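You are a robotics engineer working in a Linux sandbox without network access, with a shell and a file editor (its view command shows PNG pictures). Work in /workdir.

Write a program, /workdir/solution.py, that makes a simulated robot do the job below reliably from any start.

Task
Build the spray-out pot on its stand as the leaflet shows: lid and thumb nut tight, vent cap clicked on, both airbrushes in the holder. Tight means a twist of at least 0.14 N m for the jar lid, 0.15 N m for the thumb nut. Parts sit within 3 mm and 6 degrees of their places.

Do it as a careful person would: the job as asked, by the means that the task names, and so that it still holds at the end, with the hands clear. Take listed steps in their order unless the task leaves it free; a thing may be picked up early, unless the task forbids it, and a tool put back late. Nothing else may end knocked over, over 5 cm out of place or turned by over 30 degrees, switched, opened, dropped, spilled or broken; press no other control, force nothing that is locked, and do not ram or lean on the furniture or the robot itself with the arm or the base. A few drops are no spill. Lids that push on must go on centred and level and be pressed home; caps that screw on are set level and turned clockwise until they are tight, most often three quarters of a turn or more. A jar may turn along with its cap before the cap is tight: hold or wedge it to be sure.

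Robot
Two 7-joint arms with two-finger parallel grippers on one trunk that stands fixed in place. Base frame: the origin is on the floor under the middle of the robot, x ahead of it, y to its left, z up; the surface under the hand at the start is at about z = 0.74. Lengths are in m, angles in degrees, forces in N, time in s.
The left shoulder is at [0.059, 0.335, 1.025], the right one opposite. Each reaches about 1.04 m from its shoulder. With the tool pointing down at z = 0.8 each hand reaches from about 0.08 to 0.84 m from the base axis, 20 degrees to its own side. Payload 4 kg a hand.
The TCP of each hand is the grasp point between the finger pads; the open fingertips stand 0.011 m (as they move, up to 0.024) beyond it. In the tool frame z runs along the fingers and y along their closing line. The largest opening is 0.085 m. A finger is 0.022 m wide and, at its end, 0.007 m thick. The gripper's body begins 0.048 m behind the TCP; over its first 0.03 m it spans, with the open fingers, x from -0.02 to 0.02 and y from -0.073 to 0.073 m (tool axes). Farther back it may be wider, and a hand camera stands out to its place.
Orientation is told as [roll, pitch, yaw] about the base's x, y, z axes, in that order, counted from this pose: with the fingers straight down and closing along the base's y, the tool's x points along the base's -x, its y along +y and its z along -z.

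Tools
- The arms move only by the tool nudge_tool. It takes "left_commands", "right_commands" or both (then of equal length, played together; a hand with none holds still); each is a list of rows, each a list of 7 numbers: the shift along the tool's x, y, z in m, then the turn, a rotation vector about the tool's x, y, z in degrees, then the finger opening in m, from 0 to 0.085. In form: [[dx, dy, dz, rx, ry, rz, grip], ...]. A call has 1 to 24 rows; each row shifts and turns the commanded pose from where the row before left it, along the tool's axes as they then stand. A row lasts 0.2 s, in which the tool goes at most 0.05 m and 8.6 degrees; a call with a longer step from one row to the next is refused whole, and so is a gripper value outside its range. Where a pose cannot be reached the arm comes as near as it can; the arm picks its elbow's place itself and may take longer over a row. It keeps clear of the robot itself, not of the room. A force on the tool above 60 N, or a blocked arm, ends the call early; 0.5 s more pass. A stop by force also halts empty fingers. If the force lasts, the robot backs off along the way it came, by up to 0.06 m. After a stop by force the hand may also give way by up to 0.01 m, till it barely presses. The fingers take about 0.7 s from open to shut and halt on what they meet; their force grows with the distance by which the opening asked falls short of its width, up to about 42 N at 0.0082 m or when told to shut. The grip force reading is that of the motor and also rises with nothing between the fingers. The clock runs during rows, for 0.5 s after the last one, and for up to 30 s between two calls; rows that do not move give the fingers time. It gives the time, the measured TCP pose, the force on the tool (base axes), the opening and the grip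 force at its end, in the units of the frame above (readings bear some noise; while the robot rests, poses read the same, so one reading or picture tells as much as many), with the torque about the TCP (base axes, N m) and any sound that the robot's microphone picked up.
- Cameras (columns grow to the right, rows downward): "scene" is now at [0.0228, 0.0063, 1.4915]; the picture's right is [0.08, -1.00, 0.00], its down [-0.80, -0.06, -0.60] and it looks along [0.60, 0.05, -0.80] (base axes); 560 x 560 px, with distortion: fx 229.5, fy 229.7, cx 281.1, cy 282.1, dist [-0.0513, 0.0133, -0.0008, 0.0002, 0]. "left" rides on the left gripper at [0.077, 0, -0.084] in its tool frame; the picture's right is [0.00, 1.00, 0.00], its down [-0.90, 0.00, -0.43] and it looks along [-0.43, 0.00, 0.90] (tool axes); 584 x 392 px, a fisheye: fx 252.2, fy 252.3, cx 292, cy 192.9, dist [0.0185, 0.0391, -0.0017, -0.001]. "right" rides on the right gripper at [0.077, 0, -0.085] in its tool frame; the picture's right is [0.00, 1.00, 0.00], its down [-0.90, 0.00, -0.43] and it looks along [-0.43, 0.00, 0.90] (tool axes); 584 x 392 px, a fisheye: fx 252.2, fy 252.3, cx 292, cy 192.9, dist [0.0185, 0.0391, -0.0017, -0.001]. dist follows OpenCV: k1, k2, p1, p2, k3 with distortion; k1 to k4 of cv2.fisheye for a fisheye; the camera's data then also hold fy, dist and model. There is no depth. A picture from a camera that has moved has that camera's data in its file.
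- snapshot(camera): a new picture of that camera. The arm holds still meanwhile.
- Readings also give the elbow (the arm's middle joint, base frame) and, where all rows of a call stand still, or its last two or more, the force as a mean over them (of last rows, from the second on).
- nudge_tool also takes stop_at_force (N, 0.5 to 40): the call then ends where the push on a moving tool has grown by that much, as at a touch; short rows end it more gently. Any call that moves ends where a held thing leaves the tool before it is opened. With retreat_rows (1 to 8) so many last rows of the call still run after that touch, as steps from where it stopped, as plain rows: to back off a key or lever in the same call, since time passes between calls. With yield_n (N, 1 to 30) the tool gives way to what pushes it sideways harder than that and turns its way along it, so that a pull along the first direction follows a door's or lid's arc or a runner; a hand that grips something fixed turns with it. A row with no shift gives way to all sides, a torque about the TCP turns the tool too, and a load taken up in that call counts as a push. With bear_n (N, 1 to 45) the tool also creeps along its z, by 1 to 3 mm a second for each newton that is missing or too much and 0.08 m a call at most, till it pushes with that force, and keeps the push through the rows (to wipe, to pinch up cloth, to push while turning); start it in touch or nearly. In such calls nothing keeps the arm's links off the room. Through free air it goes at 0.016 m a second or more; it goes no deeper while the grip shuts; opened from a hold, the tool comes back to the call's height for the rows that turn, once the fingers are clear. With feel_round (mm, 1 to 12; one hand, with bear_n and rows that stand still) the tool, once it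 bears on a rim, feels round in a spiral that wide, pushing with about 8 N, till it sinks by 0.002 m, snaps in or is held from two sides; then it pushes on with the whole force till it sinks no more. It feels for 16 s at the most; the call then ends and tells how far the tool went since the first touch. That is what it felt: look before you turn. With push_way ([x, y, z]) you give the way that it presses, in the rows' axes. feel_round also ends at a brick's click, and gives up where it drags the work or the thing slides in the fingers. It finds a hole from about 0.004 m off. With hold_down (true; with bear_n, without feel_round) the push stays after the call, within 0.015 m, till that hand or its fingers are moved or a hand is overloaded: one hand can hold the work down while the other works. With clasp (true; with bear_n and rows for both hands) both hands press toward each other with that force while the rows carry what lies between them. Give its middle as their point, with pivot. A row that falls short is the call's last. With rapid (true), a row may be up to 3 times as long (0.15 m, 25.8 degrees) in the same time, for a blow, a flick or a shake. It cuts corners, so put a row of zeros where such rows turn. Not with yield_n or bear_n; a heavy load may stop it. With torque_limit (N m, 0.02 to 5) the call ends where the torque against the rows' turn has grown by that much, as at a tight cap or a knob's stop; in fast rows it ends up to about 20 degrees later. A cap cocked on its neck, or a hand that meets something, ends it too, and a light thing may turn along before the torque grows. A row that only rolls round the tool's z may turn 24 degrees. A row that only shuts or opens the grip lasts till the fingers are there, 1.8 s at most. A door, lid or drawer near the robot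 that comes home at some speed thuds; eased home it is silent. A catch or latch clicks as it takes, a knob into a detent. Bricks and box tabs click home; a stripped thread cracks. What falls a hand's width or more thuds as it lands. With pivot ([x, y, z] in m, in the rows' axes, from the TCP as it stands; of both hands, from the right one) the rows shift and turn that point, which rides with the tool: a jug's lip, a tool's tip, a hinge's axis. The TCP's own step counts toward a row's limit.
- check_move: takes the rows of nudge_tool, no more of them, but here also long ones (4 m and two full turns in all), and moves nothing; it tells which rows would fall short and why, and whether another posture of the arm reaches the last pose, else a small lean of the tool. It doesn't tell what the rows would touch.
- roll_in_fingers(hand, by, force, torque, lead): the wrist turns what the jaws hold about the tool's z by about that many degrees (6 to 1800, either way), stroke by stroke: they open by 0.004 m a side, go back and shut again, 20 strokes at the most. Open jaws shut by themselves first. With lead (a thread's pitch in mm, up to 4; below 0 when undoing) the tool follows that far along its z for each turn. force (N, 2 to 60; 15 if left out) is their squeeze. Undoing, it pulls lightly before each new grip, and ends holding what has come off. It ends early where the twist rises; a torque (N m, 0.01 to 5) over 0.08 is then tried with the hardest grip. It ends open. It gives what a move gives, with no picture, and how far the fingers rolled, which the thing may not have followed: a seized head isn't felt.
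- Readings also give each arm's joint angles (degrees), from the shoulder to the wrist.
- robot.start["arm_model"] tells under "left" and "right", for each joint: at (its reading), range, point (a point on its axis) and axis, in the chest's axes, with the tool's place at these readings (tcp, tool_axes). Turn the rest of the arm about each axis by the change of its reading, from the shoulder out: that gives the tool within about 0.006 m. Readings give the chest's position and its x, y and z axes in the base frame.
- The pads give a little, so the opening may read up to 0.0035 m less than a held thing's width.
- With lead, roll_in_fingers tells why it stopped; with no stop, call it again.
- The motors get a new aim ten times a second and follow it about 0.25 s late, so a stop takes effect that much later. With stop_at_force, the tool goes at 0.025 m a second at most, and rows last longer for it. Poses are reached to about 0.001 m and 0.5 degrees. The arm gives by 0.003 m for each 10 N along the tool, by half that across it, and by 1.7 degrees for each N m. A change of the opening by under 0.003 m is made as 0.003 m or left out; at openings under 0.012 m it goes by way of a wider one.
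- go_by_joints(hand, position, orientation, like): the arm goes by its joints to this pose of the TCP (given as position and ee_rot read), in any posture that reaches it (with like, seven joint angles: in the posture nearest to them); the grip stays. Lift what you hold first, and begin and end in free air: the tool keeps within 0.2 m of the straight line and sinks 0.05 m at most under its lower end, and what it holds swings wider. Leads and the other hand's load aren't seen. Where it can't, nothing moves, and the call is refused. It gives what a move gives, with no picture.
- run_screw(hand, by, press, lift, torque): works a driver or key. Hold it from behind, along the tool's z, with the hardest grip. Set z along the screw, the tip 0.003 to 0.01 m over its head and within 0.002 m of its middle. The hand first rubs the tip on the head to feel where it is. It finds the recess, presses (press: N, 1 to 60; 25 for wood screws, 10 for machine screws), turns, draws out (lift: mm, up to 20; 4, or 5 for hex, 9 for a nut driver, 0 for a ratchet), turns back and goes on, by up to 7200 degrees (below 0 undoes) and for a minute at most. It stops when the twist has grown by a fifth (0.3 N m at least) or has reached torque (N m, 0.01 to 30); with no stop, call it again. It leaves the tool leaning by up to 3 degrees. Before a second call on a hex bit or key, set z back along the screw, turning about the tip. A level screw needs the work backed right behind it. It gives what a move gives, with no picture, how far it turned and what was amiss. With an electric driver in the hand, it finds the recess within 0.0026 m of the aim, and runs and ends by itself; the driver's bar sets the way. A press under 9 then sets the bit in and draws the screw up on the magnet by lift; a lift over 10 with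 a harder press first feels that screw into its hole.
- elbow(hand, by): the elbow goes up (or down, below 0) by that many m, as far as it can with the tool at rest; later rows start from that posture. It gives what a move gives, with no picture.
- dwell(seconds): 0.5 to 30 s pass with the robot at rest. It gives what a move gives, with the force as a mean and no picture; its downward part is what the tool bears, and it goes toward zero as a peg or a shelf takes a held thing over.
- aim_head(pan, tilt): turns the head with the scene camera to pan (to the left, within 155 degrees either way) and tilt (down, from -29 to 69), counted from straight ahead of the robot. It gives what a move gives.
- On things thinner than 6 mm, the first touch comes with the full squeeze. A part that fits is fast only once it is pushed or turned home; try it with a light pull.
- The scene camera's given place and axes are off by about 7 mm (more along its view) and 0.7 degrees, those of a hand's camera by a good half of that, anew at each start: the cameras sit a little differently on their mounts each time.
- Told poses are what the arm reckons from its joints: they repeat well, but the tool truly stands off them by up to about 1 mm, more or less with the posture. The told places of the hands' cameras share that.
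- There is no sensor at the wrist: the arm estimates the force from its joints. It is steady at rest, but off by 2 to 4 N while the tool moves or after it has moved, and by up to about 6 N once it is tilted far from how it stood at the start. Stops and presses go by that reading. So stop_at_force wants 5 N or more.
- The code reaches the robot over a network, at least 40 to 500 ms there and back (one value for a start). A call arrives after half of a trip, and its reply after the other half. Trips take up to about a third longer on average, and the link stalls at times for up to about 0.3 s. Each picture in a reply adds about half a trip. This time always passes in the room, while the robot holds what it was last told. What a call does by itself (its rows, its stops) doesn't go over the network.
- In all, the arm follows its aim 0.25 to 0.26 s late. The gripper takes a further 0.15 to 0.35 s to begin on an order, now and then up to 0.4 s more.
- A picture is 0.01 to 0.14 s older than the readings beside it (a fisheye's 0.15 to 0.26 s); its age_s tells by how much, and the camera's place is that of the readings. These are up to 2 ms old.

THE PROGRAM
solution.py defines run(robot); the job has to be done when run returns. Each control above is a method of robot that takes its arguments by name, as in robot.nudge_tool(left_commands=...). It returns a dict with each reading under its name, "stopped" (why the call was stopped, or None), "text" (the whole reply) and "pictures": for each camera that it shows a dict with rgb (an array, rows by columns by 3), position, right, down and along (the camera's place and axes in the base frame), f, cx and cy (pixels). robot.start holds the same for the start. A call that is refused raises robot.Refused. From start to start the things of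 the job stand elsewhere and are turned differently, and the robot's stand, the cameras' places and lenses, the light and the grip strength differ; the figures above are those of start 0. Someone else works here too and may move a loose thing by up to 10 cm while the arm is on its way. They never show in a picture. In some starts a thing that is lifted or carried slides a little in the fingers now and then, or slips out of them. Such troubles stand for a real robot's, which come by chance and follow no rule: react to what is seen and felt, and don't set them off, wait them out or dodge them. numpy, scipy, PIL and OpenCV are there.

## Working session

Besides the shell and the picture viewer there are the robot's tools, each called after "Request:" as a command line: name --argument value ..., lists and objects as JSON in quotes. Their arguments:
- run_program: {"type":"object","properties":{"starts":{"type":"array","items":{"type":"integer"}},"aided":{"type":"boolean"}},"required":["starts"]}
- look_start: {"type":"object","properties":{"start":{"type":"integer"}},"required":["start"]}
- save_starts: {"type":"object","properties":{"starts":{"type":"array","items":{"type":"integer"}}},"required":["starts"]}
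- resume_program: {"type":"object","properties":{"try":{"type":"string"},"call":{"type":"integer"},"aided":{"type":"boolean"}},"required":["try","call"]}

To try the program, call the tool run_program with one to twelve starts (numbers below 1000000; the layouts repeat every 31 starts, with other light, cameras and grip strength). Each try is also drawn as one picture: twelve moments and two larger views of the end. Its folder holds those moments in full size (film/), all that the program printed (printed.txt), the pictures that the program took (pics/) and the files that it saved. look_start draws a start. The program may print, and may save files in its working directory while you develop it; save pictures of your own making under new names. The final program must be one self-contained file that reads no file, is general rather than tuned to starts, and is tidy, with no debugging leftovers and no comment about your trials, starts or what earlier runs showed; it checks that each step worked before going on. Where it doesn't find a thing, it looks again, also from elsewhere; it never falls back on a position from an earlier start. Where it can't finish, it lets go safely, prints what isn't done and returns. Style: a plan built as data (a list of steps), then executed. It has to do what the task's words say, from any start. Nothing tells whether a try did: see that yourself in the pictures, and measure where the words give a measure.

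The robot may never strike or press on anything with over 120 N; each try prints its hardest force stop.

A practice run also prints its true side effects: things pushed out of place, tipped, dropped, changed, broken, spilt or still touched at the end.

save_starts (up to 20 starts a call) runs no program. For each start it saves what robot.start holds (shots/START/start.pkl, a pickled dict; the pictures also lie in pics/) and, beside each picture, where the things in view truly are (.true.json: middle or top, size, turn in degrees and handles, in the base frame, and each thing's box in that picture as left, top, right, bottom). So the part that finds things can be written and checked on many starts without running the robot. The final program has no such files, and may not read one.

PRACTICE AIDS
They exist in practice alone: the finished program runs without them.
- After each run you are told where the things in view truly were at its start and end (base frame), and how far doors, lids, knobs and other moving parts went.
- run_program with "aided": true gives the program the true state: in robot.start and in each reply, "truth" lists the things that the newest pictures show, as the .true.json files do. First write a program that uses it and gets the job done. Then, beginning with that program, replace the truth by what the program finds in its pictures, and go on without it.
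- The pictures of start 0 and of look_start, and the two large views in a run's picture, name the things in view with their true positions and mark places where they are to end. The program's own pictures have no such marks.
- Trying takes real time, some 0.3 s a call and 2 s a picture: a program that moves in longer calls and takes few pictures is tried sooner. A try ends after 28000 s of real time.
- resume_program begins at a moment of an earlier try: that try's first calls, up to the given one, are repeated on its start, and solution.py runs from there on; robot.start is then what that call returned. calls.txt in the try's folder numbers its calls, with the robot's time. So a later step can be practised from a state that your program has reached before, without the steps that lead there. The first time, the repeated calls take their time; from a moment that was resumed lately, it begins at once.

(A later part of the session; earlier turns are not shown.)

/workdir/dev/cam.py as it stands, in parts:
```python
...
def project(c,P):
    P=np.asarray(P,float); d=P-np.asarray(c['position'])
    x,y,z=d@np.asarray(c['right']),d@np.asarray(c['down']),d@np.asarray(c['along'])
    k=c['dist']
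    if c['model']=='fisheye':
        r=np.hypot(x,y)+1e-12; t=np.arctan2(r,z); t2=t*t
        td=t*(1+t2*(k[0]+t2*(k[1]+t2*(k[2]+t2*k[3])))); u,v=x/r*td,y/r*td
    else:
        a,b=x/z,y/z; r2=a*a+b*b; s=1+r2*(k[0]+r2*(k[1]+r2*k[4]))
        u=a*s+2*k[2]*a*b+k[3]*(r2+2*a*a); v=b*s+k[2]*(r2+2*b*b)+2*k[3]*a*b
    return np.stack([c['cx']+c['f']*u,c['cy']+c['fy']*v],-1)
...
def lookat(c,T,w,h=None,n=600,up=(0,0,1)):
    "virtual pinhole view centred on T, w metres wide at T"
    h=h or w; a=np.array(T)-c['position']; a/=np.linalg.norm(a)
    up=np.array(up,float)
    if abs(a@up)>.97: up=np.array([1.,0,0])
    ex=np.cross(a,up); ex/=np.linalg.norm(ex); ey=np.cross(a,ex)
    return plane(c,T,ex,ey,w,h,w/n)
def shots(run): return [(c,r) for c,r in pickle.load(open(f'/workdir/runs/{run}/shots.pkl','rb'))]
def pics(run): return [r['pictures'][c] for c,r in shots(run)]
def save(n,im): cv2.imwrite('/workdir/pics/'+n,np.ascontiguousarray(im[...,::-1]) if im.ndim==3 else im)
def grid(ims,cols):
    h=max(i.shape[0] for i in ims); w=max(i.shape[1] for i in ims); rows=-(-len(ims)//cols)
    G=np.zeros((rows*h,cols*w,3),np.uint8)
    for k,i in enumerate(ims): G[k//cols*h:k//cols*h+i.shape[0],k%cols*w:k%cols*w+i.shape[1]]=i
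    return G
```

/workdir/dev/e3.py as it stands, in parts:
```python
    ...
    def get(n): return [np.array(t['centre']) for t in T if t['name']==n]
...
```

Request:
run_program --starts '[5,12]' --aided true

```text
start 5: the program ran to its end; ended at 287 s after 231 calls; force stops 0; side effects: none; picture: runs/005_start5/film.png
truly, at the start (base frame, m): jar middle [0.592, 0.111, 0.78], turned -2.0 degrees; splash guard middle [0.584, 0.248, 0.759], turned -143.0 degrees; vent filter middle [0.486, 0.18, 0.754], turned 102.0 degrees; square post middle [0.708, -0.35, 0.8], turned -90.0 degrees; holder bar middle [0.736, -0.189, 0.754], turned -107.0 degrees; red-handled airbrush middle [0.448, -0.238, 0.75], turned -41.0 degrees; red-handled airbrush middle [0.566, -0.344, 0.78], turned -90.0 degrees; jar lid middle [0.505, 0.068, 0.763], turned 50.0 degrees; vent cap middle [0.687, -0.006, 0.756], turned -169.0 degrees; thumb nut middle [0.718, -0.085, 0.753], turned -41.0 degrees; pot stand middle [0.563, -0.1, 0.765], turned -90.0 degrees; pot board middle [0.608, -0.1, 0.751], turned -90.0 degrees; pad box middle [0.523, 0.405, 0.754], turned -2.0 degrees; pot leaflet middle [0.88, -0.113, 0.873], turned -88.0 degrees; polish tin middle [0.513, 0.485, 0.753], turned -90.0 degrees
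truly, at the end (base frame, m): jar middle [0.592, 0.111, 0.78], turned -2.0 degrees; splash guard middle [0.584, 0.248, 0.759], turned -143.0 degrees; vent filter middle [0.486, 0.18, 0.754], turned 102.0 degrees; square post middle [0.708, -0.35, 0.8], turned -90.0 degrees; holder bar middle [0.736, -0.189, 0.754], turned -107.0 degrees; red-handled airbrush middle [0.448, -0.238, 0.75], turned -41.0 degrees; red-handled airbrush middle [0.566, -0.344, 0.78], turned -90.0 degrees; jar lid middle [0.505, 0.068, 0.763], turned 50.0 degrees; vent cap middle [0.687, -0.006, 0.756], turned -169.0 degrees; thumb nut middle [0.718, -0.085, 0.753], turned -41.0 degrees; pad box middle [0.523, 0.405, 0.754], turned -2.0 degrees; pot stand middle [0.563, -0.1, 0.765], turned -90.0 degrees; pot board middle [0.608, -0.1, 0.751], turned -90.0 degrees; polish tin middle [0.513, 0.485, 0.753], turned -90.0 degrees
truly, parts that move: brown carton right top flap turns from 90 (shut) to 0 (open) degrees: -0 at the start, -0 to -0 on the way, -0 at the end; brown carton back top flap turns from 90 (shut) to 0 (open) degrees: 0 at the start, 0 to 0 on the way, 0 at the end
 -0.15  0.82] err mm [-1.6 -0.5  0.9] deg 0.25 F [2.7, 2.8, 2.2] op 0.0853 None []
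right t 247.6 to [ 0.4  -0.15  0.82] err mm [-1.6 -0.5  0.8] deg 0.25 F [2.8, 2.8, 2.3] op 0.0853 None []
right t 249.4 to [ 0.4  -0.15  0.82] err mm [-1.6 -0.5  0.8] deg 0.25 F [2.8, 2.9, 2.2] op 0.0605 None []
right t 250.3 to [ 0.4  -0.15  0.82] err mm [-1.6 -0.5  0.8] deg 0.25 F [2.8, 2.9, 2.2] op 0.0605 None []
right t 252.2 to [ 0.4  -0.15  0.82] err mm [-1.6 -0.5  0.8] deg 0.25 F [2.8, 2.9, 2.2] op 0.0399 None []
right t 253.1 to [ 0.4  -0.15  0.82] err mm [-1.6 -0.5  0.8] deg 0.25 F [2.9, 2.9, 2.2] op 0.0399 None []
right t 254.7 to [ 0.4  -0.15  0.82] err mm [-1.6 -0.5  0.8] deg 0.25 F [2.9, 2.9, 2.2] op 0.0199 None []
right t 255.6 to [ 0.4  -0.15  0.82] err mm [-1.6 -0.5  0.8] deg 0.25 F [2.9, 2.9, 2.2] op 0.0199 None []
right t 257.2 to [ 0.4  -0.15  0.82] err mm [-1.6 -0.5  0.8] deg 0.25 F [2.9, 2.9, 2.2] op 0.0 None []
right t 258.1 to [ 0.4  -0.15  0.82] err mm [-1.6 -0.5  0.8] deg 0.25 F [2.9, 3.0, 2.2] op 0.0 None []
right t 260.3 to [ 0.4  -0.15  0.82] err mm [-1.6 -0.5  0.8] deg 0.25 F [2.9, 2.9, 2.1] op 0.0853 None []
right t 261.2 to [ 0.4  -0.15  0.82] err mm [-1.6 -0.5  0.8] deg 0.25 F [2.9, 2.9, 2.1] op 0.0853 None []
right t 263.6 to [ 0.45 -0.3   1.05] err mm [-1.6  0.3  0.6] deg 0.37 F [0.8, 2.6, 0.3] op 0.0853 None []
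right t 266.0 to [ 0.5 -0.1  1. ] err mm [-2.1 -0.9  1.6] deg 0.25 F [2.5, 1.1, 2.4] op 0.0853 None []
left t 267.6 to [0.45 0.45 1.05] err mm [ 0.9  0.2 -0.5] deg 0.14 F [-0.1, 0.2, -1.2] op 0.0853 None []
right t 272.3 to [ 0.5    -0.0405  1.1226] err mm [-2.1 -6.  -9.1] deg 8.72 F [3.7, 2.3, -2.1] op 0.0848 None []
left t 275.2 to [0.5  0.15 1.  ] err mm [0.4 1.  1. ] deg 0.14 F [-0.2, -0.7, -0.3] op 0.0853 None []
left t 276.9 to [0.5  0.15 1.  ] err mm [-0.6 -0.2  0.9] deg 0.14 F [-0.4, -0.1, -0.9] op 0.0853 None []
left t 280.3 to [0.5  0.15 1.  ] err mm [-0.4 -0.4  1.3] deg 0.37 F [-1.6, -0.3, -1.1] op 0.0853 None []
left t 281.3 to [0.5  0.15 1.  ] err mm [-0.5 -0.4  1.4] deg 0.22 F [-1.6, -0.3, -0.8] op 0.0853 None []
left t 283.2 to [0.5  0.15 1.  ] err mm [-0.5 -0.4  1.1] deg 0.22 F [-1.5, -0.3, -0.9] op 0.0304 None []
left t 284.1 to [0.5  0.15 1.  ] err mm [-0.5 -0.4  1.1] deg 0.22 F [-1.5, -0.3, -0.8] op 0.0304 None []
left t 285.9 to [0.5  0.15 1.  ] err mm [-0.5 -0.4  1.1] deg 0.22 F [-1.6, -0.5, -1.0] op 0.0 None []
left t 286.8 to [0.5  0.15 1.  ] err mm [-0.5 -0.4  1.1] deg 0.22 F [-1.9, -0.3, -1.0] op 0.0 None []

start 12: the program ran to its end; ended at 336 s after 251 calls; force stops 0; side effects: none; picture: runs/005_start12/film.png
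truly, at the start (base frame, m): jar middle [0.702, 0.162, 0.78], turned 24.0 degrees; splash guard middle [0.534, 0.171, 0.765], turned 89.0 degrees; vent filter middle [0.588, 0.082, 0.754], turned -112.0 degrees; square post middle [0.708, -0.35, 0.8], turned -90.0 degrees; holder bar middle [0.668, 0.045, 0.754], turned -70.0 degrees; red-handled airbrush middle [0.453, -0.356, 0.751], turned 12.0 degrees; red-handled airbrush middle [0.576, -0.427, 0.751], turned -46.0 degrees; jar lid middle [0.47, 0.052, 0.763], turned -97.0 degrees; vent cap middle [0.739, -0.06, 0.756], turned -160.0 degrees; thumb nut middle [0.741, -0.229, 0.753], turned -79.0 degrees; pot stand middle [0.563, -0.1, 0.765], turned -90.0 degrees; pot board middle [0.608, -0.1, 0.751], turned -90.0 degrees; pad box middle [0.523, 0.405, 0.754], turned -2.0 degrees; polish tin middle [0.513, 0.485, 0.753], turned -90.0 degrees
truly, at the end (base frame, m): jar middle [0.702, 0.162, 0.78], turned 24.0 degrees; splash guard middle [0.534, 0.171, 0.765], turned 89.0 degrees; vent filter middle [0.588, 0.082, 0.754], turned -112.0 degrees; square post middle [0.708, -0.35, 0.8], turned -90.0 degrees; holder bar middle [0.668, 0.045, 0.754], turned -70.0 degrees; red-handled airbrush middle [0.453, -0.356, 0.751], turned 12.0 degrees; red-handled airbrush middle [0.576, -0.427, 0.751], turned -46.0 degrees; jar lid middle [0.47, 0.052, 0.763], turned -97.0 degrees; vent cap middle [0.739, -0.06, 0.756], turned -160.0 degrees; thumb nut middle [0.741, -0.229, 0.753], turned -79.0 degrees; pot stand middle [0.563, -0.1, 0.765], turned -90.0 degrees; pad box middle [0.523, 0.405, 0.754], turned -2.0 degrees; pot board middle [0.608, -0.1, 0.751], turned -90.0 degrees; polish tin middle [0.513, 0.485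, 0.753], turned -90.0 degrees
truly, parts that move: brown carton right top flap turns from 90 (shut) to 0 (open) degrees: -0 at the start, -0 to -0 on the way, -0 at the end; brown carton back top flap turns from 90 (shut) to 0 (open) degrees: 0 at the start, 0 to 0 on the way, 0 at the end
 -0.15  0.82] err mm [-2.4  0.  -0.2] deg 0.42 F [-0.8, -2.0, 0.5] op 0.0851 None []
right t 294.3 to [ 0.4  -0.15  0.82] err mm [-2.4  0.  -0.2] deg 0.42 F [-0.8, -2.0, 0.5] op 0.0851 None []
right t 296.6 to [ 0.4  -0.15  0.82] err mm [-2.4  0.  -0.2] deg 0.42 F [-0.8, -2.0, 0.4] op 0.0605 None []
right t 297.5 to [ 0.4  -0.15  0.82] err mm [-2.4  0.  -0.2] deg 0.42 F [-0.8, -2.1, 0.5] op 0.0605 None []
right t 299.3 to [ 0.4  -0.15  0.82] err mm [-2.4  0.  -0.2] deg 0.42 F [-0.8, -2.0, 0.6] op 0.04 None []
right t 300.3 to [ 0.4  -0.15  0.82] err mm [-2.4  0.  -0.2] deg 0.42 F [-0.8, -2.0, 0.6] op 0.04 None []
right t 302.1 to [ 0.4  -0.15  0.82] err mm [-2.4  0.  -0.2] deg 0.42 F [-0.8, -2.1, 0.6] op 0.0199 None []
right t 303.1 to [ 0.4  -0.15  0.82] err mm [-2.4  0.  -0.2] deg 0.42 F [-0.8, -2.0, 0.6] op 0.0199 None []
right t 304.8 to [ 0.4  -0.15  0.82] err mm [-2.4  0.  -0.2] deg 0.42 F [-0.9, -2.1, 0.6] op 0.0 None []
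right t 305.8 to [ 0.4  -0.15  0.82] err mm [-2.4  0.  -0.2] deg 0.42 F [-0.9, -2.1, 0.6] op 0.0 None []
right t 308.1 to [ 0.4  -0.15  0.82] err mm [-2.4  0.  -0.2] deg 0.42 F [-0.9, -2.0, 0.5] op 0.0851 None []
right t 309.1 to [ 0.4  -0.15  0.82] err mm [-2.4  0.  -0.2] deg 0.42 F [-0.9, -2.1, 0.5] op 0.0851 None []
right t 311.6 to [ 0.45 -0.3   1.05] err mm [-0.6  0.2  0.2] deg 0.37 F [0.8, -1.3, -0.3] op 0.0851 None []
right t 313.5 to [ 0.5 -0.1  1. ] err mm [-1.6  1.  -1.3] deg 0.51 F [1.2, -1.2, 0.3] op 0.0851 None []
left t 315.4 to [0.45 0.45 1.05] err mm [-0.1  0.2  1.1] deg 0.3 F [0.6, 0.1, 0.5] op 0.0851 None []
right t 319.5 to [ 0.5    -0.0405  1.1226] err mm [ -0.7  -4.6 -11.9] deg 9.18 F [-1.5, 0.7, 3.2] op 0.0851 None []
left t 322.4 to [0.5  0.15 1.  ] err mm [0.4 0.1 0.5] deg 0.22 F [-0.6, 0.2, 1.2] op 0.0851 None []
left t 324.2 to [0.5  0.15 1.  ] err mm [ 0.3 -0.5  0.4] deg 0.22 F [-1.0, -0.1, 1.6] op 0.0851 None []
left t 327.7 to [0.5  0.15 1.  ] err mm [ 0.7 -0.6  0.5] deg 0.59 F [-0.8, 0.0, 0.1] op 0.0851 None []
left t 328.8 to [0.5  0.15 1.  ] err mm [ 0.7 -0.5  0.4] deg 0.37 F [-0.7, 0.1, 0.1] op 0.0851 None []
left t 331.2 to [0.5  0.15 1.  ] err mm [ 0.6 -0.7  0.4] deg 0.32 F [0.7, 0.7, 0.3] op 0.03 None []
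left t 332.2 to [0.5  0.15 1.  ] err mm [ 0.6 -0.7  0.4] deg 0.32 F [0.6, 0.7, 0.3] op 0.03 None []
left t 334.1 to [0.5  0.15 1.  ] err mm [ 0.6 -0.7  0.4] deg 0.32 F [0.7, 0.7, 0.3] op 0.0 None []
left t 335.1 to [0.5  0.15 1.  ] err mm [ 0.6 -0.7  0.4] deg 0.32 F [0.6, 0.7, 0.4] op 0.0 None []
```

```bash
cd /workdir/dev; python3 -c "
from cam import *
P=pics('005_start5');Q=pics('005_start12')
print(len(P),len(Q)); print(shots('005_start5')[0][1]['text'], shots('005_start5')[0][1].keys())
ims=[lookat(p,[0.584, 0.248, 0.759],.08,n=200) for p in P[7:15]]+[lookat(p,[0.534, 0.171, 0.765],.08,n=200) for p in Q[7:15]]
a=grid(ims,8)
ims=[lookat(p,[0.448, -0.238, 0.75],.17,.14,n=400) for p in P[22:30]]+[lookat(p,[0.566, -0.344, 0.78],.17,.14,n=400) for p in P[30:34]]
save('parts3.png',np.vstack([a,grid(ims,4)]))
save('grip.png',grid([p['rgb'] for p in P[34:39]]+[P[40]['rgb']]+[p['rgb'][::-1,::-1] for p in P[-4:-1]],3))
"
```

```text
50 54
taken dict_keys(['stopped', 'text', 'taken', 'truth', 'pictures'])
```

View /workdir/pics/parts3.png

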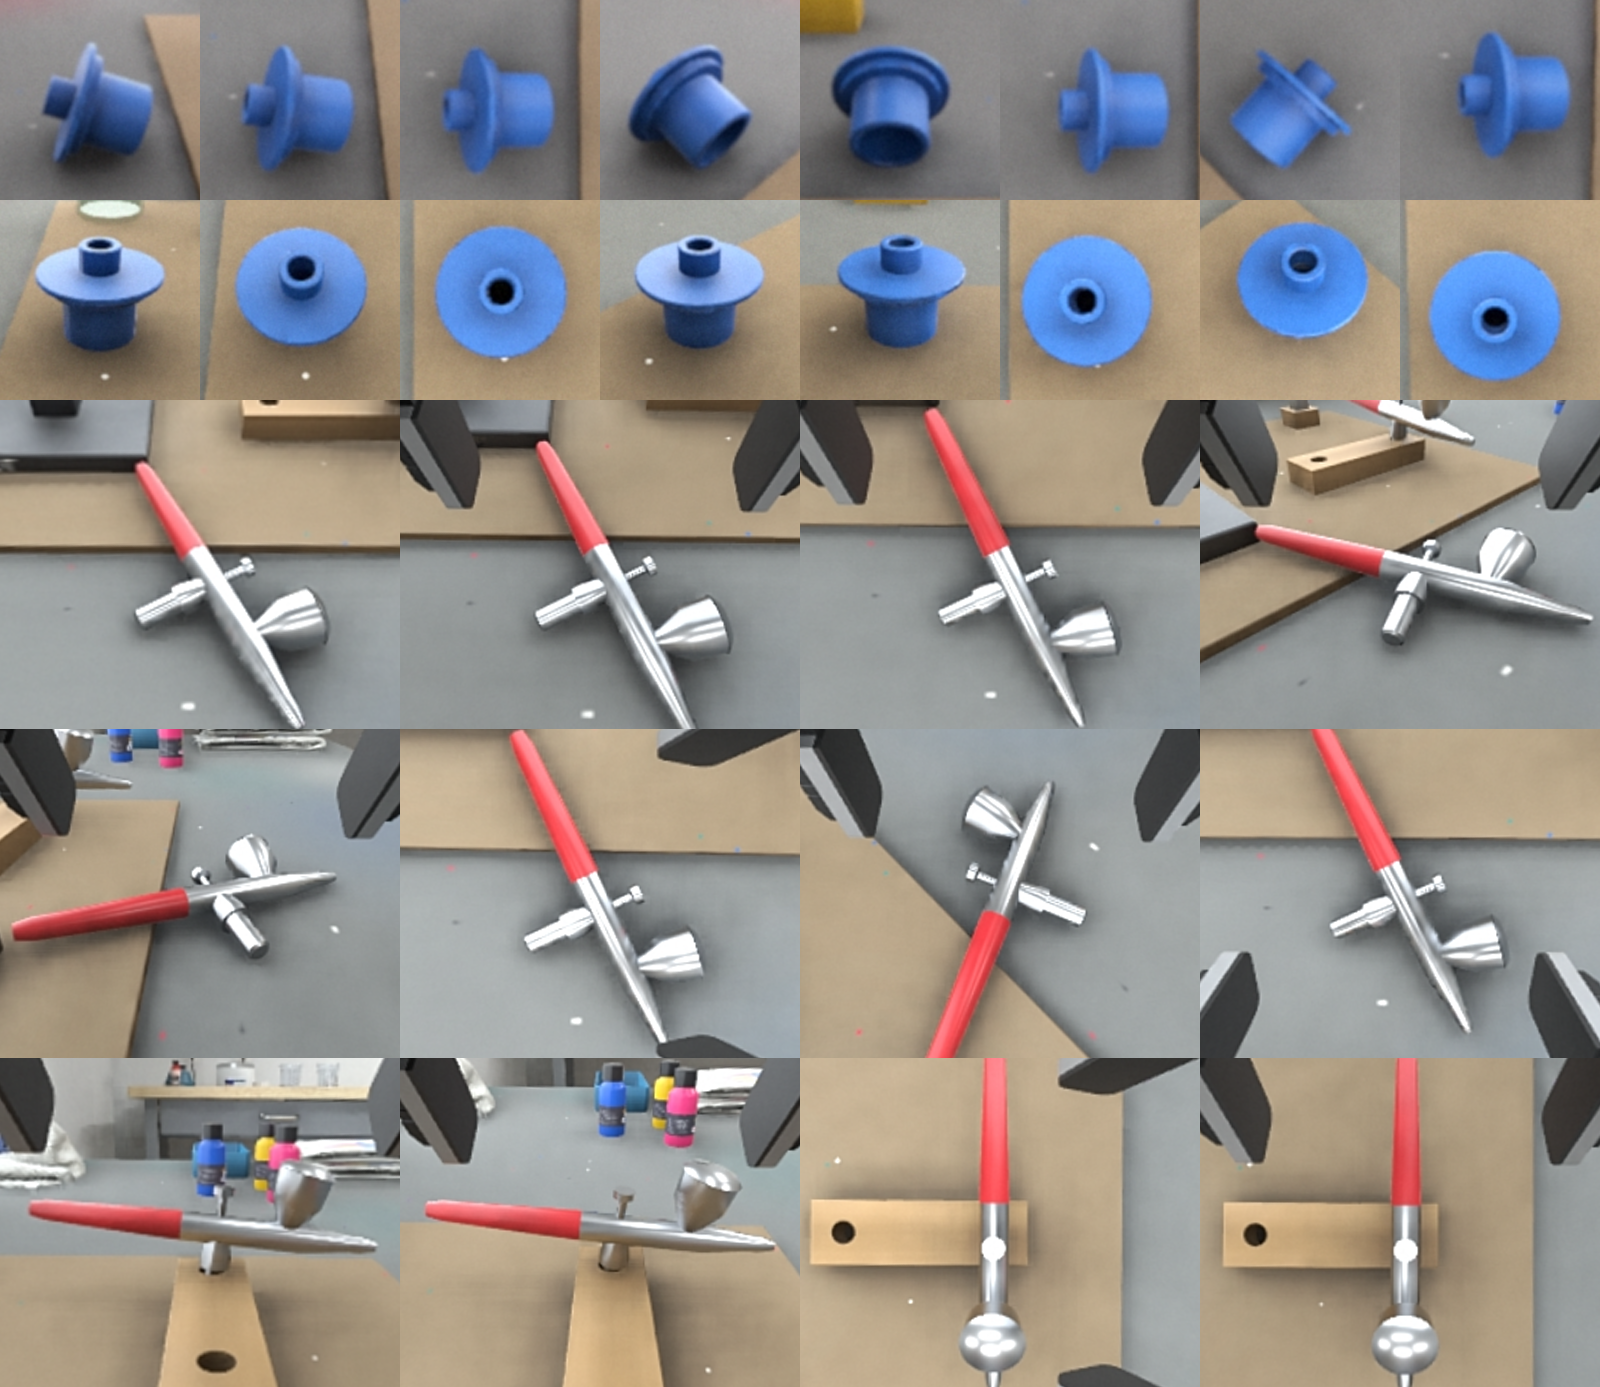

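View /workdir/pics/grip.png

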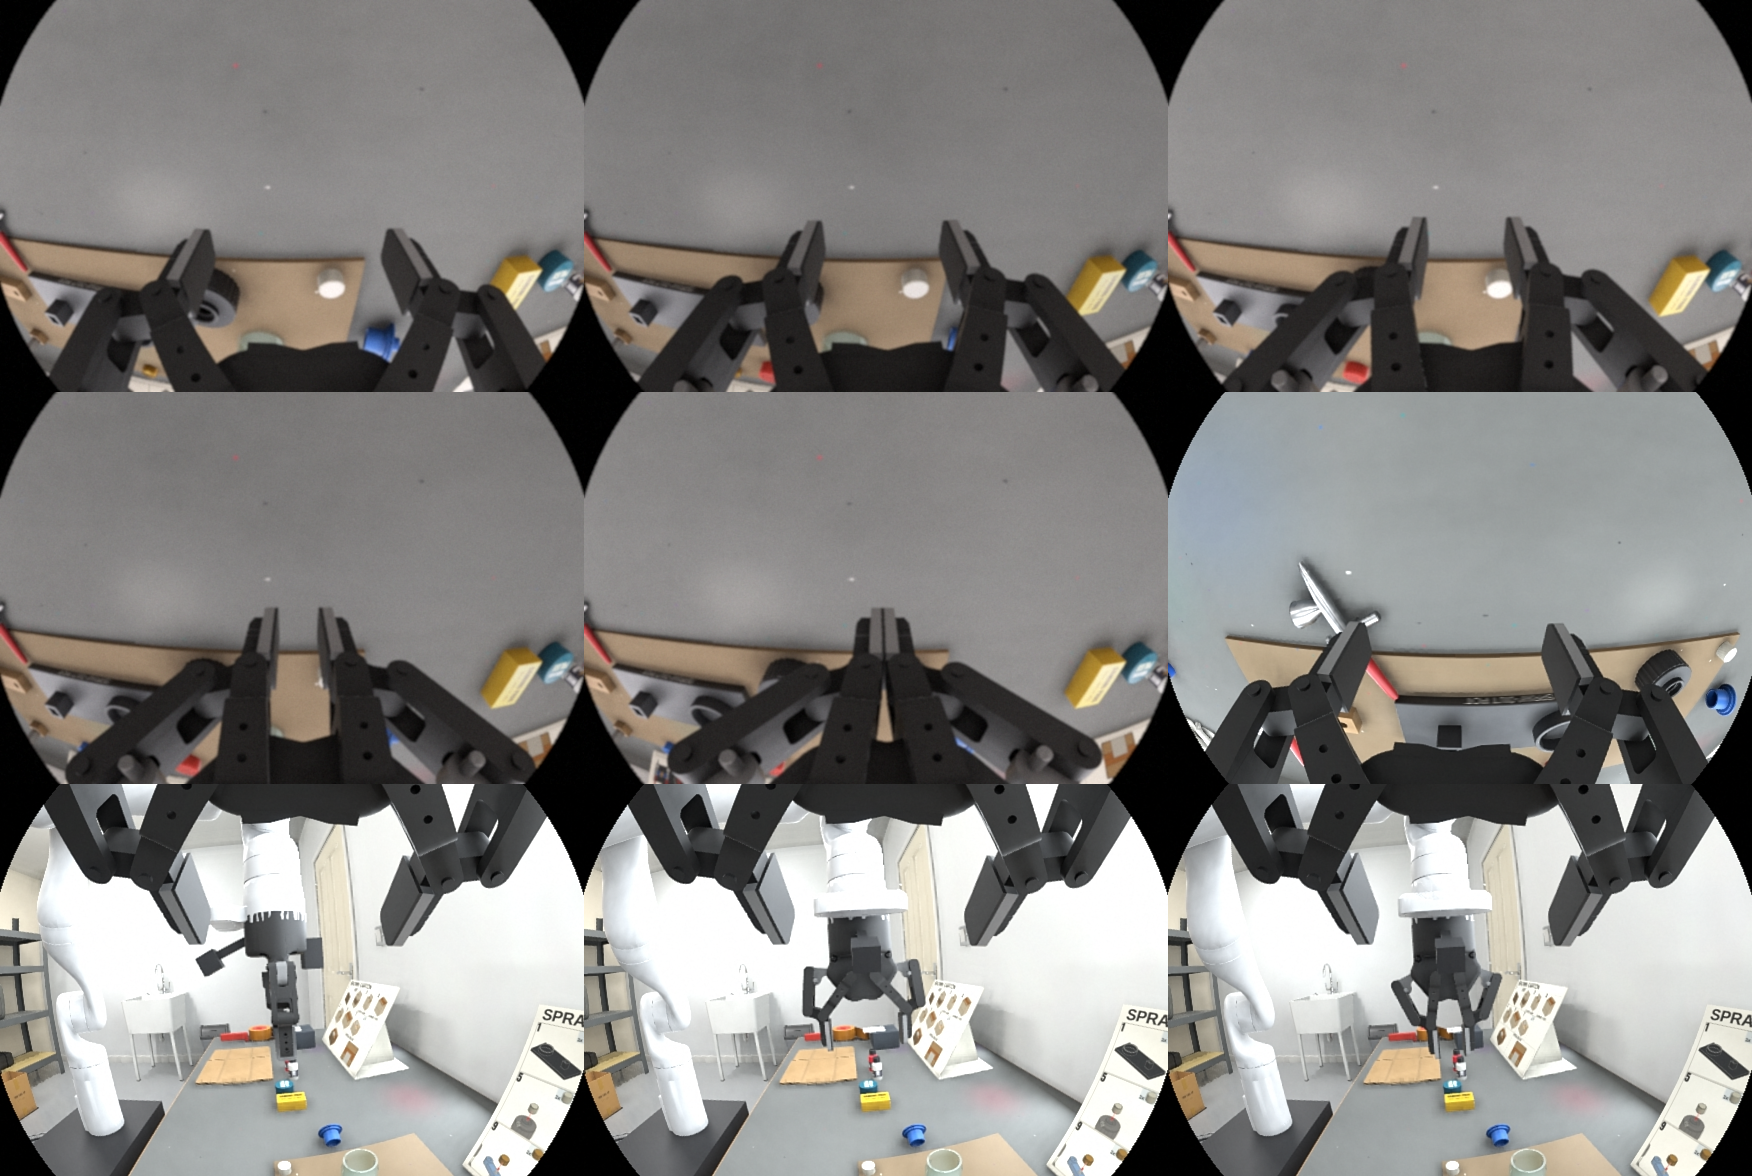

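```bash
mkdir -p /workdir/src && cd /workdir/src && cat > a_geom.py <<'E'
import itertools
import math
from dataclasses import dataclass, field

import cv2
import numpy as np
from scipy.spatial.transform import Rotation

MM = 0.001
X, Y, Z = np.eye(3)
HANDS = ("left", "right")


# ---------------------------------------------------------------- poses

def unit(v):
    v = np.asarray(v, float)
    return v / (np.linalg.norm(v, axis=-1, keepdims=True) + 1e-12)


def norm(v):
    return float(np.linalg.norm(v))


def turn(axis, degrees):
    return cv2.Rodrigues(unit(axis) * math.radians(degrees))[0]


def rotvec(rot):
    """Rotation vector of a matrix, in degrees."""
    return Rotation.from_matrix(rot).as_rotvec(degrees=True)


def angle(a, b):
    return math.degrees(math.atan2(norm(np.cross(a, b)), float(np.dot(a, b))))


def swing(a, b):
    """The least rotation that takes direction a to direction b."""
    axis = np.cross(a, b)
    return turn(axis if norm(axis) > 1e-9 else X, angle(a, b))


def heading(v):
    return math.degrees(math.atan2(v[1], v[0]))


def wrap(degrees, period=360.0):
    return (degrees + period / 2) % period - period / 2


def frame(position=(0, 0, 0), rot=None):
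    pose = np.eye(4)
    pose[:3, 3] = position
    if rot is not None:
        pose[:3, :3] = rot
    return pose


def inverse(pose):
    return frame(-pose[:3, :3].T @ pose[:3, 3], pose[:3, :3].T)


def apply(pose, points):
    return np.asarray(points, float) @ pose[:3, :3].T + pose[:3, 3]


def shifted(pose, by):
    return frame(pose[:3, 3] + by, pose[:3, :3])


def turned(pose, rot, about):
    return frame(about + rot @ (pose[:3, 3] - about), rot @ pose[:3, :3])


def twisted(pose, twist, about):
    return shifted(turned(pose, cv2.Rodrigues(np.array(twist[3:6]))[0], about), twist[:3])


def gap(a, b):
    """Distance (m) and angle (degrees) between two poses."""
    return norm(a[:3, 3] - b[:3, 3]), norm(rotvec(a[:3, :3].T @ b[:3, :3]))


# ---------------------------------------------------------------- shapes (given in mm)

def along_line(a, b):
    count = int(np.clip(norm(b - a) / (1.7 * MM), 2, 36))
    points = a + np.outer((np.arange(count) + 0.5) / count, b - a)
    return points, np.tile(unit(b - a), (count, 1))


def joined(pairs):
    return tuple(np.concatenate(column) for column in zip(*pairs))


class Box:
    """A block; with hole set, only the rim of a square opening."""

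    def __init__(self, centre, size, colour=None, rot=np.eye(3), hole=False):
        centre, half = np.array(centre) * MM, np.array(size) * MM / 2
        signs = np.array(list(itertools.product((-1, 1), repeat=3)))
        self.colour, self.hole = colour, hole
        self.corners = centre + (signs * half) @ rot.T
        self.normals = np.vstack([rot.T, -rot.T])
        self.offsets = self.normals @ centre + np.tile(half, 2)
        sides = [(i, j) for i, j in itertools.combinations(range(8), 2)
                 if (signs[i] != signs[j]).sum() == 1 and not (hole and signs[i, 2] < 0)]
        self.creases = joined(along_line(self.corners[i], self.corners[j]) for i, j in sides)

    def edges(self, eye):
        return self.creases


class Rod:
    """A cylinder or cone from a to b (heights on the z axis, or points); with hole set, a rim."""

    def __init__(self, a, b, radius, end_radius=None, colour=None, rims=(0, 1), hole=False):
        self.ends = [(Z * e if np.isscalar(e) else np.array(e, float)) * MM for e in (a, b)]
        self.radii = np.array([radius, end_radius or radius]) * MM
        self.colour, self.hole = colour, hole
        length = norm(self.ends[1] - self.ends[0])
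        self.axis = Z if hole else (self.ends[1] - self.ends[0]) / length
        self.slope = 0.0 if hole else (self.radii[1] - self.radii[0]) / length
        spokes = self.spokes(24)
        self.corners = np.vstack([e + r * spokes for e, r in zip(self.ends, self.radii)])
        mantle = unit(spokes - self.slope * self.axis)
        self.normals = np.vstack([mantle, -self.axis, self.axis])
        self.offsets = np.r_[np.sum(mantle * (self.ends[0] + 0.99 * self.radii[0] * spokes), 1),
                             -self.axis @ self.ends[0], self.axis @ self.ends[1]]
        circles = [(np.zeros((0, 3)), np.zeros((0, 3)))]
        for k in (0,) if hole else rims:
            spokes = self.spokes(int(np.clip(3.7 * self.radii[k] / MM, 10, 80)))
            circles.append((self.ends[k] + self.radii[k] * spokes, np.cross(self.axis, spokes)))
        self.creases = joined(circles)

    def spokes(self, count):
        phases = np.arange(count) * 2 * math.pi / count
        return np.stack([np.cos(phases), np.sin(phases), 0 * phases], 1) @ swing(Z, self.axis).T

    def edges(self, eye):
        """The rims, and the two lines on which the mantle turns away from the eye."""
        if self.hole:
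            return self.creases
        height = (eye - self.ends[0]) @ self.axis
        aside = eye - self.ends[0] - height * self.axis
        cosine = (self.radii[0] + self.slope * height) / (norm(aside) + 1e-9)
        if abs(cosine) > 0.97:
            return self.creases
        across = math.sqrt(1 - cosine ** 2) * np.cross(self.axis, unit(aside))
        spokes = [cosine * unit(aside) + sign * across for sign in (-1, 1)]
        return joined([self.creases] + [along_line(self.ends[0] + self.radii[0] * s,
                                                   self.ends[1] + self.radii[1] * s) for s in spokes])


def rim(centre, radius):
    return Rod(centre, centre, radius, hole=True)


class Shape:
    """A rigid thing made of convex pieces."""

    def __init__(self, *pieces):
        self.pieces = pieces
        self.solids = [p for p in pieces if not p.hole]
        self.corners = np.vstack([p.corners for p in self.solids])
        self.centre = (self.corners.min(0) + self.corners.max(0)) / 2
        self.radius = np.linalg.norm(self.corners - self.centre, axis=1).max()
        self.normals = np.vstack([p.normals for p in self.solids])
        self.offsets = np.concatenate([p.offsets for p in self.solids])
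        self.firsts = np.cumsum([0] + [len(p.offsets) for p in self.solids[:-1]])

    def distance(self, points):
        """How far points lie outside (never more than the true distance)."""
        return np.maximum.reduceat(points @ self.normals.T - self.offsets, self.firsts, axis=1).min(1)

    def hides(self, points, eye, shrink=0.15 * MM):
        """Whether the shape stands between each point and the eye."""
        outside = points @ self.normals.T - self.offsets + shrink
        rate = (eye - points) @ self.normals.T
        cut = -outside / np.where(np.abs(rate) < 1e-12, 1e-12, rate)
        enter = np.maximum.reduceat(np.where(rate < 0, cut, 0.0), self.firsts, axis=1)
        leave = np.minimum.reduceat(np.where(rate < 0, 1.0, cut), self.firsts, axis=1)
        return (np.maximum(enter, 0.0) < np.minimum(leave, 1.0)).any(1)
E
cd ../dev && cat > measure.py <<'E'
"offline: joint fit of shape parameters, body poses, mounts, intrinsics and per-view offsets"
import sys; sys.path.insert(0,'/workdir/src')
from a_geom import *
import cam
class V:
    def __init__(s,pic,key):
        s.pic=pic;s.key=key
        R=np.stack([pic['right'],pic['down'],pic['along']],1);u,_,vt=np.linalg.svd(R)
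        s.told=frame(pic['position'],u@vt); s.img=cv2.GaussianBlur(pic['rgb'].astype(np.float32),(0,0),.6); s.off=np.zeros(6)
    def c(s,M,off=None):
        off=s.off if off is None else off
        T=s.told@twisted(np.eye(4),M[:6],np.zeros(3)); T=twisted(T,off,T[:3,3])
        p=s.pic;d=np.array(p['dist']).copy();d[0]+=M[9]
        return dict(p,position=T[:3,3],right=T[:3,0],down=T[:3,1],along=T[:3,2],f=p['f']*(1+M[6]),fy=p['fy']*(1+M[6]),cx=p['cx']+M[7]*250,cy=p['cy']+M[8]*250,dist=d)
GM=np.zeros((392,584),np.uint8)
for poly in ([(0,392),(60,270),(135,262),(170,215),(235,215),(235,330),(360,330),(360,215),(425,215),(460,262),(530,270),(584,392)],): cv2.fillPoly(GM,[np.array(poly)],1)
def samples(shape,T,c):
    eye=apply(inverse(T),c['position']); P,t=joined(p.edges(eye) for p in shape.pieces)
    return apply(T,P),t@T[:3,:3].T,P,eye
def match(v,c,P,t,reach,thr=2.0):
    uv=cam.project(c,P); d=unit(cam.project(c,P+t*1e-4)-uv); n=np.stack([-d[:,1],d[:,0]],1)
    st=np.arange(-reach-1,reach+1.01,.5); prof=0
    for k in(-1,0,1):
        q=(uv[:,None]+st[None,:,None]*n[:,None]+k*d[:,None]).astype(np.float32); prof=prof+cv2.remap(v.img,q[...,0],q[...,1],cv2.INTER_CUBIC)/3
    g=np.linalg.norm(prof[:,2:]-prof[:,:-2],axis=2); st=st[1:-1]
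    pk=(g[:,1:-1]>=g[:,:-2])&(g[:,1:-1]>g[:,2:]); sc=np.where(pk,np.sqrt(g[:,1:-1])*np.exp(-.5*(st[1:-1]/(.7*reach))**2),0)
    i=sc.argmax(1)+1; a=np.arange(len(P)); l,m,r=g[a,i-1],g[a,i],g[a,i+1]
    off=st[i]+.25*(l-r)/np.minimum(l-2*m+r,-1e-6)
    ok=(sc.max(1)>0)&(m>thr)&(uv[:,0]>5)&(uv[:,0]<578)&(uv[:,1]>5)&(uv[:,1]<386)&(np.hypot(uv[:,0]-292,uv[:,1]-193)<280)
    ok&=GM[np.clip(uv[:,1],0,391).astype(int),np.clip(uv[:,0],0,583).astype(int)]==0
    return uv+off[:,None]*n,n,ok,m/(m+8)
def solve(build,q,free,bodies,mounts,reaches,freeM=(),vs=(.0005,.001),verbose=True,occ=()):
    "bodies: list of dict(T=,views=,sig=6)"
    views=list({id(v):v for b in bodies for v in b['views']}.values()); keys=list(mounts)
    nq=len(free); ib=nq; im=ib+6*len(bodies); iv=im+10*len(keys); N=iv+6*len(views)
    for b in bodies: b.setdefault('acc',np.zeros(6))
    for reach in reaches:
        H=np.zeros((N,N));g=np.zeros(N);S=build(**q);Sd=[build(**{**q,k:q[k]+1e-3}) for k in free];allr=[]
        for bi,b in enumerate(bodies):
            for v in b['views']:
                M=mounts[v.key];c=v.c(M);P,t,Pl,eye=samples(S,b['T'],c)
                tg,n,ok,w=match(v,c,P,t,reach); ok&=~S.hides(Pl,eye)
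                for So,To in b.get('occ',()): ok&=~So.hides(apply(inverse(To),P),apply(inverse(To),c['position']))
                if ok.sum()<5: continue
                f=lambda c,P:np.sum((cam.project(c,P[ok])-tg[ok])*n[ok],1)
                r=f(c,P);J=np.zeros((len(r),N));e=1e-6
                for k,s in enumerate(Sd):
                    P2=samples(s,b['T'],c)[0]
                    if len(P2)==len(P): J[:,k]=(f(c,P2)-r)/1e-3
                for k in range(6):
                    d=np.eye(6)[k]*e
                    J[:,ib+6*bi+k]=(f(c,apply(twisted(b['T'],d,b['T'][:3,3]),Pl))-r)/e
                    J[:,iv+6*views.index(v)+k]=(f(v.c(M,v.off+d),P)-r)/e
                for k in freeM: J[:,im+10*keys.index(v.key)+k]=(f(v.c(M+np.eye(10)[k]*e),P)-r)/e
                W=w[ok]/(1+(r/(.2*reach))**2)/.5**2; H+=J.T@(J*W[:,None]);g+=J.T@(W*r);allr.append(r)
        pr=np.r_[np.full(nq,1/3.**2),np.concatenate([1/np.array(b['sig'])**2 for b in bodies]),np.full(10*len(keys),1/.02**2),np.tile(1/np.repeat(vs,3)**2,len(views))]
        x0=np.r_[np.zeros(nq),np.concatenate([b['acc'] for b in bodies]),np.zeros(10*len(keys)),np.concatenate([v.off for v in views])]
        d=-np.linalg.solve(H+np.diag(pr),g+pr*x0)
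        for k,n_ in enumerate(free): q[n_]+=d[k]
        for bi,b in enumerate(bodies): dd=d[ib+6*bi:ib+6*bi+6]; b['T']=twisted(b['T'],dd,b['T'][:3,3]); b['acc']+=dd
        for k,key in enumerate(keys): mounts[key]+=d[im+10*k:im+10*k+10]
        for k,v in enumerate(views): v.off=v.off+d[iv+6*k:iv+6*k+6]
    r=np.concatenate(allr)
    if verbose:
        print('n',len(r),'median px',np.median(abs(r)).round(3),{k:round(float(q[k]),2) for k in free})
        for b in bodies: print('  body',np.round(b['T'][:3,3],4),np.round(rotvec(b['T'][:3,:3]),2))
def overlay(S,T,v,M,w,n=330,h=None,at=None):
    c=v.c(M);P,t,Pl,eye=samples(S,T,c);P=P[~S.hides(Pl,eye)];C=apply(T,S.centre) if at is None else np.array(at)
    im=cam.lookat(c,C,w,h,n).copy();a=unit(C-c['position']);up=Z if abs(a[2])<=.97 else X
    ex=unit(np.cross(a,up));ey=np.cross(a,ex);d=P-c['position'];k=norm(C-c['position'])/(d@a)/(w/n)
    for x,y in zip(d@ex*k+im.shape[1]/2,d@ey*k+im.shape[0]/2):
        if 0<=x<im.shape[1]-1 and 0<=y<im.shape[0]-1: im[int(round(y)),int(round(x))]=(0,255,0)
    return im
def views(run): return [V(r['pictures'][c],run+c) for c,r in cam.shots(run)]
E
cat > m1.py <<'E'
from measure import *
import pickle
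def stand(ph,ry,ro,ri,rh,sy,so,si,sh,bx,bw,bl,pw,pl,kx,ky,kw,kl,kh,kr,qw,qh):
    return Shape(Box((0,0,ph/2),(pw,pl,ph)),Rod((0,ry,ph),(0,ry,rh),ro),rim((0,ry,rh),ri),Box((0,sy,(ph+sh)/2),(so,so,sh-ph)),Box((0,sy,sh),(si,si,0),hole=True),
      Box((bx,0,-3),(bw,bl,6)),Box((kx,ky,kh/2),(kw,kl,kh)),rim((kx,ky+35,kh),kr),rim((kx,ky-35,kh),kr),Box((145,-250,qh/2),(qw,qw,qh)))
q=dict(ph=10.01,ry=60,ro=33,ri=28.5,rh=26,sy=-60,so=25,si=15,sh=38,bx=45,bw=280,bl=620,pw=90,pl=220,kx=0,ky=-210,kw=26,kl=100,kh=16,kr=5,qw=26,qh=14)
if __name__=='__main__':
    A,B,C=views('005_start5'),views('005_start12'),views('004_start0')
    M={v.key:np.zeros(10) for v in A+B+C}
    sig=[.003,.003,.002,1e-3,1e-3,.01]
    bs=[dict(T=frame([.563,-.1,.746]),views=A[:7]+A[15:22],sig=sig),dict(T=frame([.563,-.1,.746]),views=B[:7]+B[15:22],sig=sig),dict(T=frame([.613,0,.746]),views=C[10:15]+C[20:50],sig=sig)]
    solve(stand,q,[],bs,M,[14,14,10,10,7,7,5],range(6),vs=(1e-5,1e-5))
    F=[k for k in q if k not in('bw','bl','pw','pl')]
    solve(stand,q,F,bs,M,[5,4,3,3,2,2],range(6),vs=(1e-5,1e-5))
    for k in M: print(k,np.round(M[k][:3]*1000,2),np.round(np.degrees(M[k][3:6]),2))
    solve(stand,q,F,bs,M,[3,3,2,2],range(6))
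    for k in M: print(k,np.round(M[k][:3]*1000,2),np.round(np.degrees(M[k][3:6]),2))
    solve(stand,q,F+['pw','pl','bw'],bs,M,[3,3,2,2,2],range(10))
    for k in M: print(k,np.round(M[k][:3]*1000,2),np.round(np.degrees(M[k][3:6]),2),np.round(M[k][6:]*[1,250,250,1],4))
    for v in bs[0]['views']: print(np.round(v.off[:3]*1000,2),np.round(np.degrees(v.off[3:]),2))
    pickle.dump((q,M,[b['T'] for b in bs]),open('m1.pkl','wb'))
    cam.save('o.png',cam.grid([overlay(stand(**q),bs[0]['T'],v,M[v.key],.3,700,.18,at=[.563,-.1,.76]) for v in (A[0],A[3],A[15],A[19])],2))
E
time python3 m1.py
```

```text
n 43762 median px 0.925 {}
  body [ 0.5631 -0.0983  0.7469] [-0.36  0.25  0.04]
  body [ 0.5625 -0.0981  0.747 ] [-0.26  0.25  0.02]
  body [0.6133 0.0014 0.7467] [ 0.15  0.08 -0.07]
n 43046 median px 0.419 {'ph': 11.11, 'ry': 61.97, 'ro': 32.13, 'ri': 28.4, 'rh': 26.64, 'sy': -58.18, 'so': 23.24, 'si': 14.35, 'sh': 37.47, 'bx': 45.28, 'kx': 0.13, 'ky': -210.29, 'kw': 29.89, 'kl': 100.19, 'kh': 15.49, 'kr': 5.15, 'qw': 26.85, 'qh': 15.41}
  body [ 0.5631 -0.0997  0.7461] [-0.06  0.14  0.03]
  body [ 0.5625 -0.0994  0.7463] [ 0.02  0.18 -0.06]
  body [6.133e-01 7.000e-04 7.467e-01] [ 0.13  0.08 -0.03]
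005_start5left [-2.29  2.95 -1.38] [-0.09 -0.25  0.06]
005_start5right [2.42 2.44 2.65] [-0.2  -0.12 -0.4 ]
005_start12left [ 0.56 -3.49 -0.67] [ 0.26  0.13 -0.1 ]
005_start12right [3.23 0.58 0.11] [0.36 0.44 0.18]
004_start0left [ 2.39  2.96 -6.37] [-0.05  0.55 -0.05]
004_start0right [ 1.73 -0.71 -1.08] [ 0.08  0.08 -0.3 ]
n 43040 median px 0.289 {'ph': 11.21, 'ry': 62.21, 'ro': 32.19, 'ri': 28.37, 'rh': 26.76, 'sy': -58.2, 'so': 23.3, 'si': 14.4, 'sh': 37.49, 'bx': 45.13, 'kx': 0.02, 'ky': -210.46, 'kw': 30.06, 'kl': 99.99, 'kh': 15.54, 'kr': 5.11, 'qw': 26.9, 'qh': 15.66}
  body [ 0.5631 -0.0998  0.7463] [-0.03  0.08  0.02]
  body [ 0.5625 -0.0993  0.7464] [ 0.    0.1  -0.03]
  body [6.132e-01 3.000e-04 7.466e-01] [ 0.15 -0.07 -0.06]
005_start5left [-2.33  3.09 -1.75] [-0.08 -0.24  0.07]
005_start5right [2.49 2.28 2.14] [-0.25 -0.13 -0.36]
005_start12left [ 0.91 -3.47 -0.47] [ 0.27  0.08 -0.13]
005_start12right [ 3.37  0.18 -0.5 ] [0.27 0.42 0.14]
004_start0left [ 2.43  2.88 -6.82] [-0.06  0.53 -0.04]
004_start0right [ 1.36 -1.1  -1.48] [ 0.01  0.1  -0.25]
n 43049 median px 0.277 {'ph': 11.39, 'ry': 62.04, 'ro': 32.12, 'ri': 28.25, 'rh': 26.85, 'sy': -58.01, 'so': 23.27, 'si': 14.37, 'sh': 37.49, 'bx': 45.05, 'kx': 0.05, 'ky': -210.16, 'kw': 30.01, 'kl': 99.98, 'kh': 15.57, 'kr': 5.09, 'qw': 27.09, 'qh': 15.62, 'pw': 89.36, 'pl': 219.26, 'bw': 279.4}
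  body [ 0.5631 -0.0998  0.7462] [-0.03  0.06  0.01]
  body [ 0.5625 -0.0994  0.7463] [ 0.01  0.1  -0.04]
  body [6.133e-01 3.000e-04 7.466e-01] [ 0.15 -0.08 -0.06]
005_start5left [-2.15  3.09 -1.2 ] [ 0.01 -0.14  0.09] [ 5.00e-04  6.30e-01 -4.06e-01 -1.30e-03]
005_start5right [2.26 2.23 3.51] [-0.14 -0.35 -0.36] [-2.6000e-03 -1.1817e+00 -5.2880e-01 -6.0000e-04]
005_start12left [ 0.73 -3.45  0.46] [ 0.34 -0.08 -0.13] [-1.000e-03 -8.680e-01 -2.763e-01 -5.000e-04]
005_start12right [3.18 0.21 0.72] [0.37 0.26 0.15] [-2.300e-03 -9.107e-01 -4.391e-01  1.000e-04]
004_start0left [ 2.08  2.84 -6.12] [ 0.12  0.45 -0.  ] [-7.000e-04 -5.752e-01 -8.744e-01 -1.200e-03]
004_start0right [ 1.85 -1.16 -1.07] [ 0.14  0.09 -0.25] [-0.      0.3544 -0.6374 -0.0015]
[ 0.06  0.1  -0.2 ] [-0.02  0.02 -0.03]
[0.46 0.15 0.08] [-0.03 -0.   -0.05]
[-0.21 -0.36 -0.1 ] [-0.02  0.01  0.01]
[ 0.09  0.06 -0.21] [0.08 0.01 0.03]
[0.14 0.06 0.13] [-0.05 -0.   -0.01]
[-0.12 -0.2  -0.11] [-0.02 -0.01  0.04]
[-0.05 -0.09  0.26] [ 0.   -0.   -0.01]
[ 0.17  0.05 -0.25] [ 0.   -0.03 -0.02]
[-0.09  0.01  0.12] [ 0.02  0.   -0.01]
[-0.05  0.2   0.32] [ 0.   -0.02 -0.03]
[-0.15 -0.19 -0.25] [-0.01 -0.03  0.01]
[ 0.17 -0.18  0.1 ] [ 0.06  0.01 -0.01]
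[-0.14  0.18 -0.03] [ 0.01 -0.02  0.07]
[-0.27  0.21  0.12] [-0.   -0.01 -0.  ]
real	0m25.264s
user	0m47.476s
sys	0m1.342s
```

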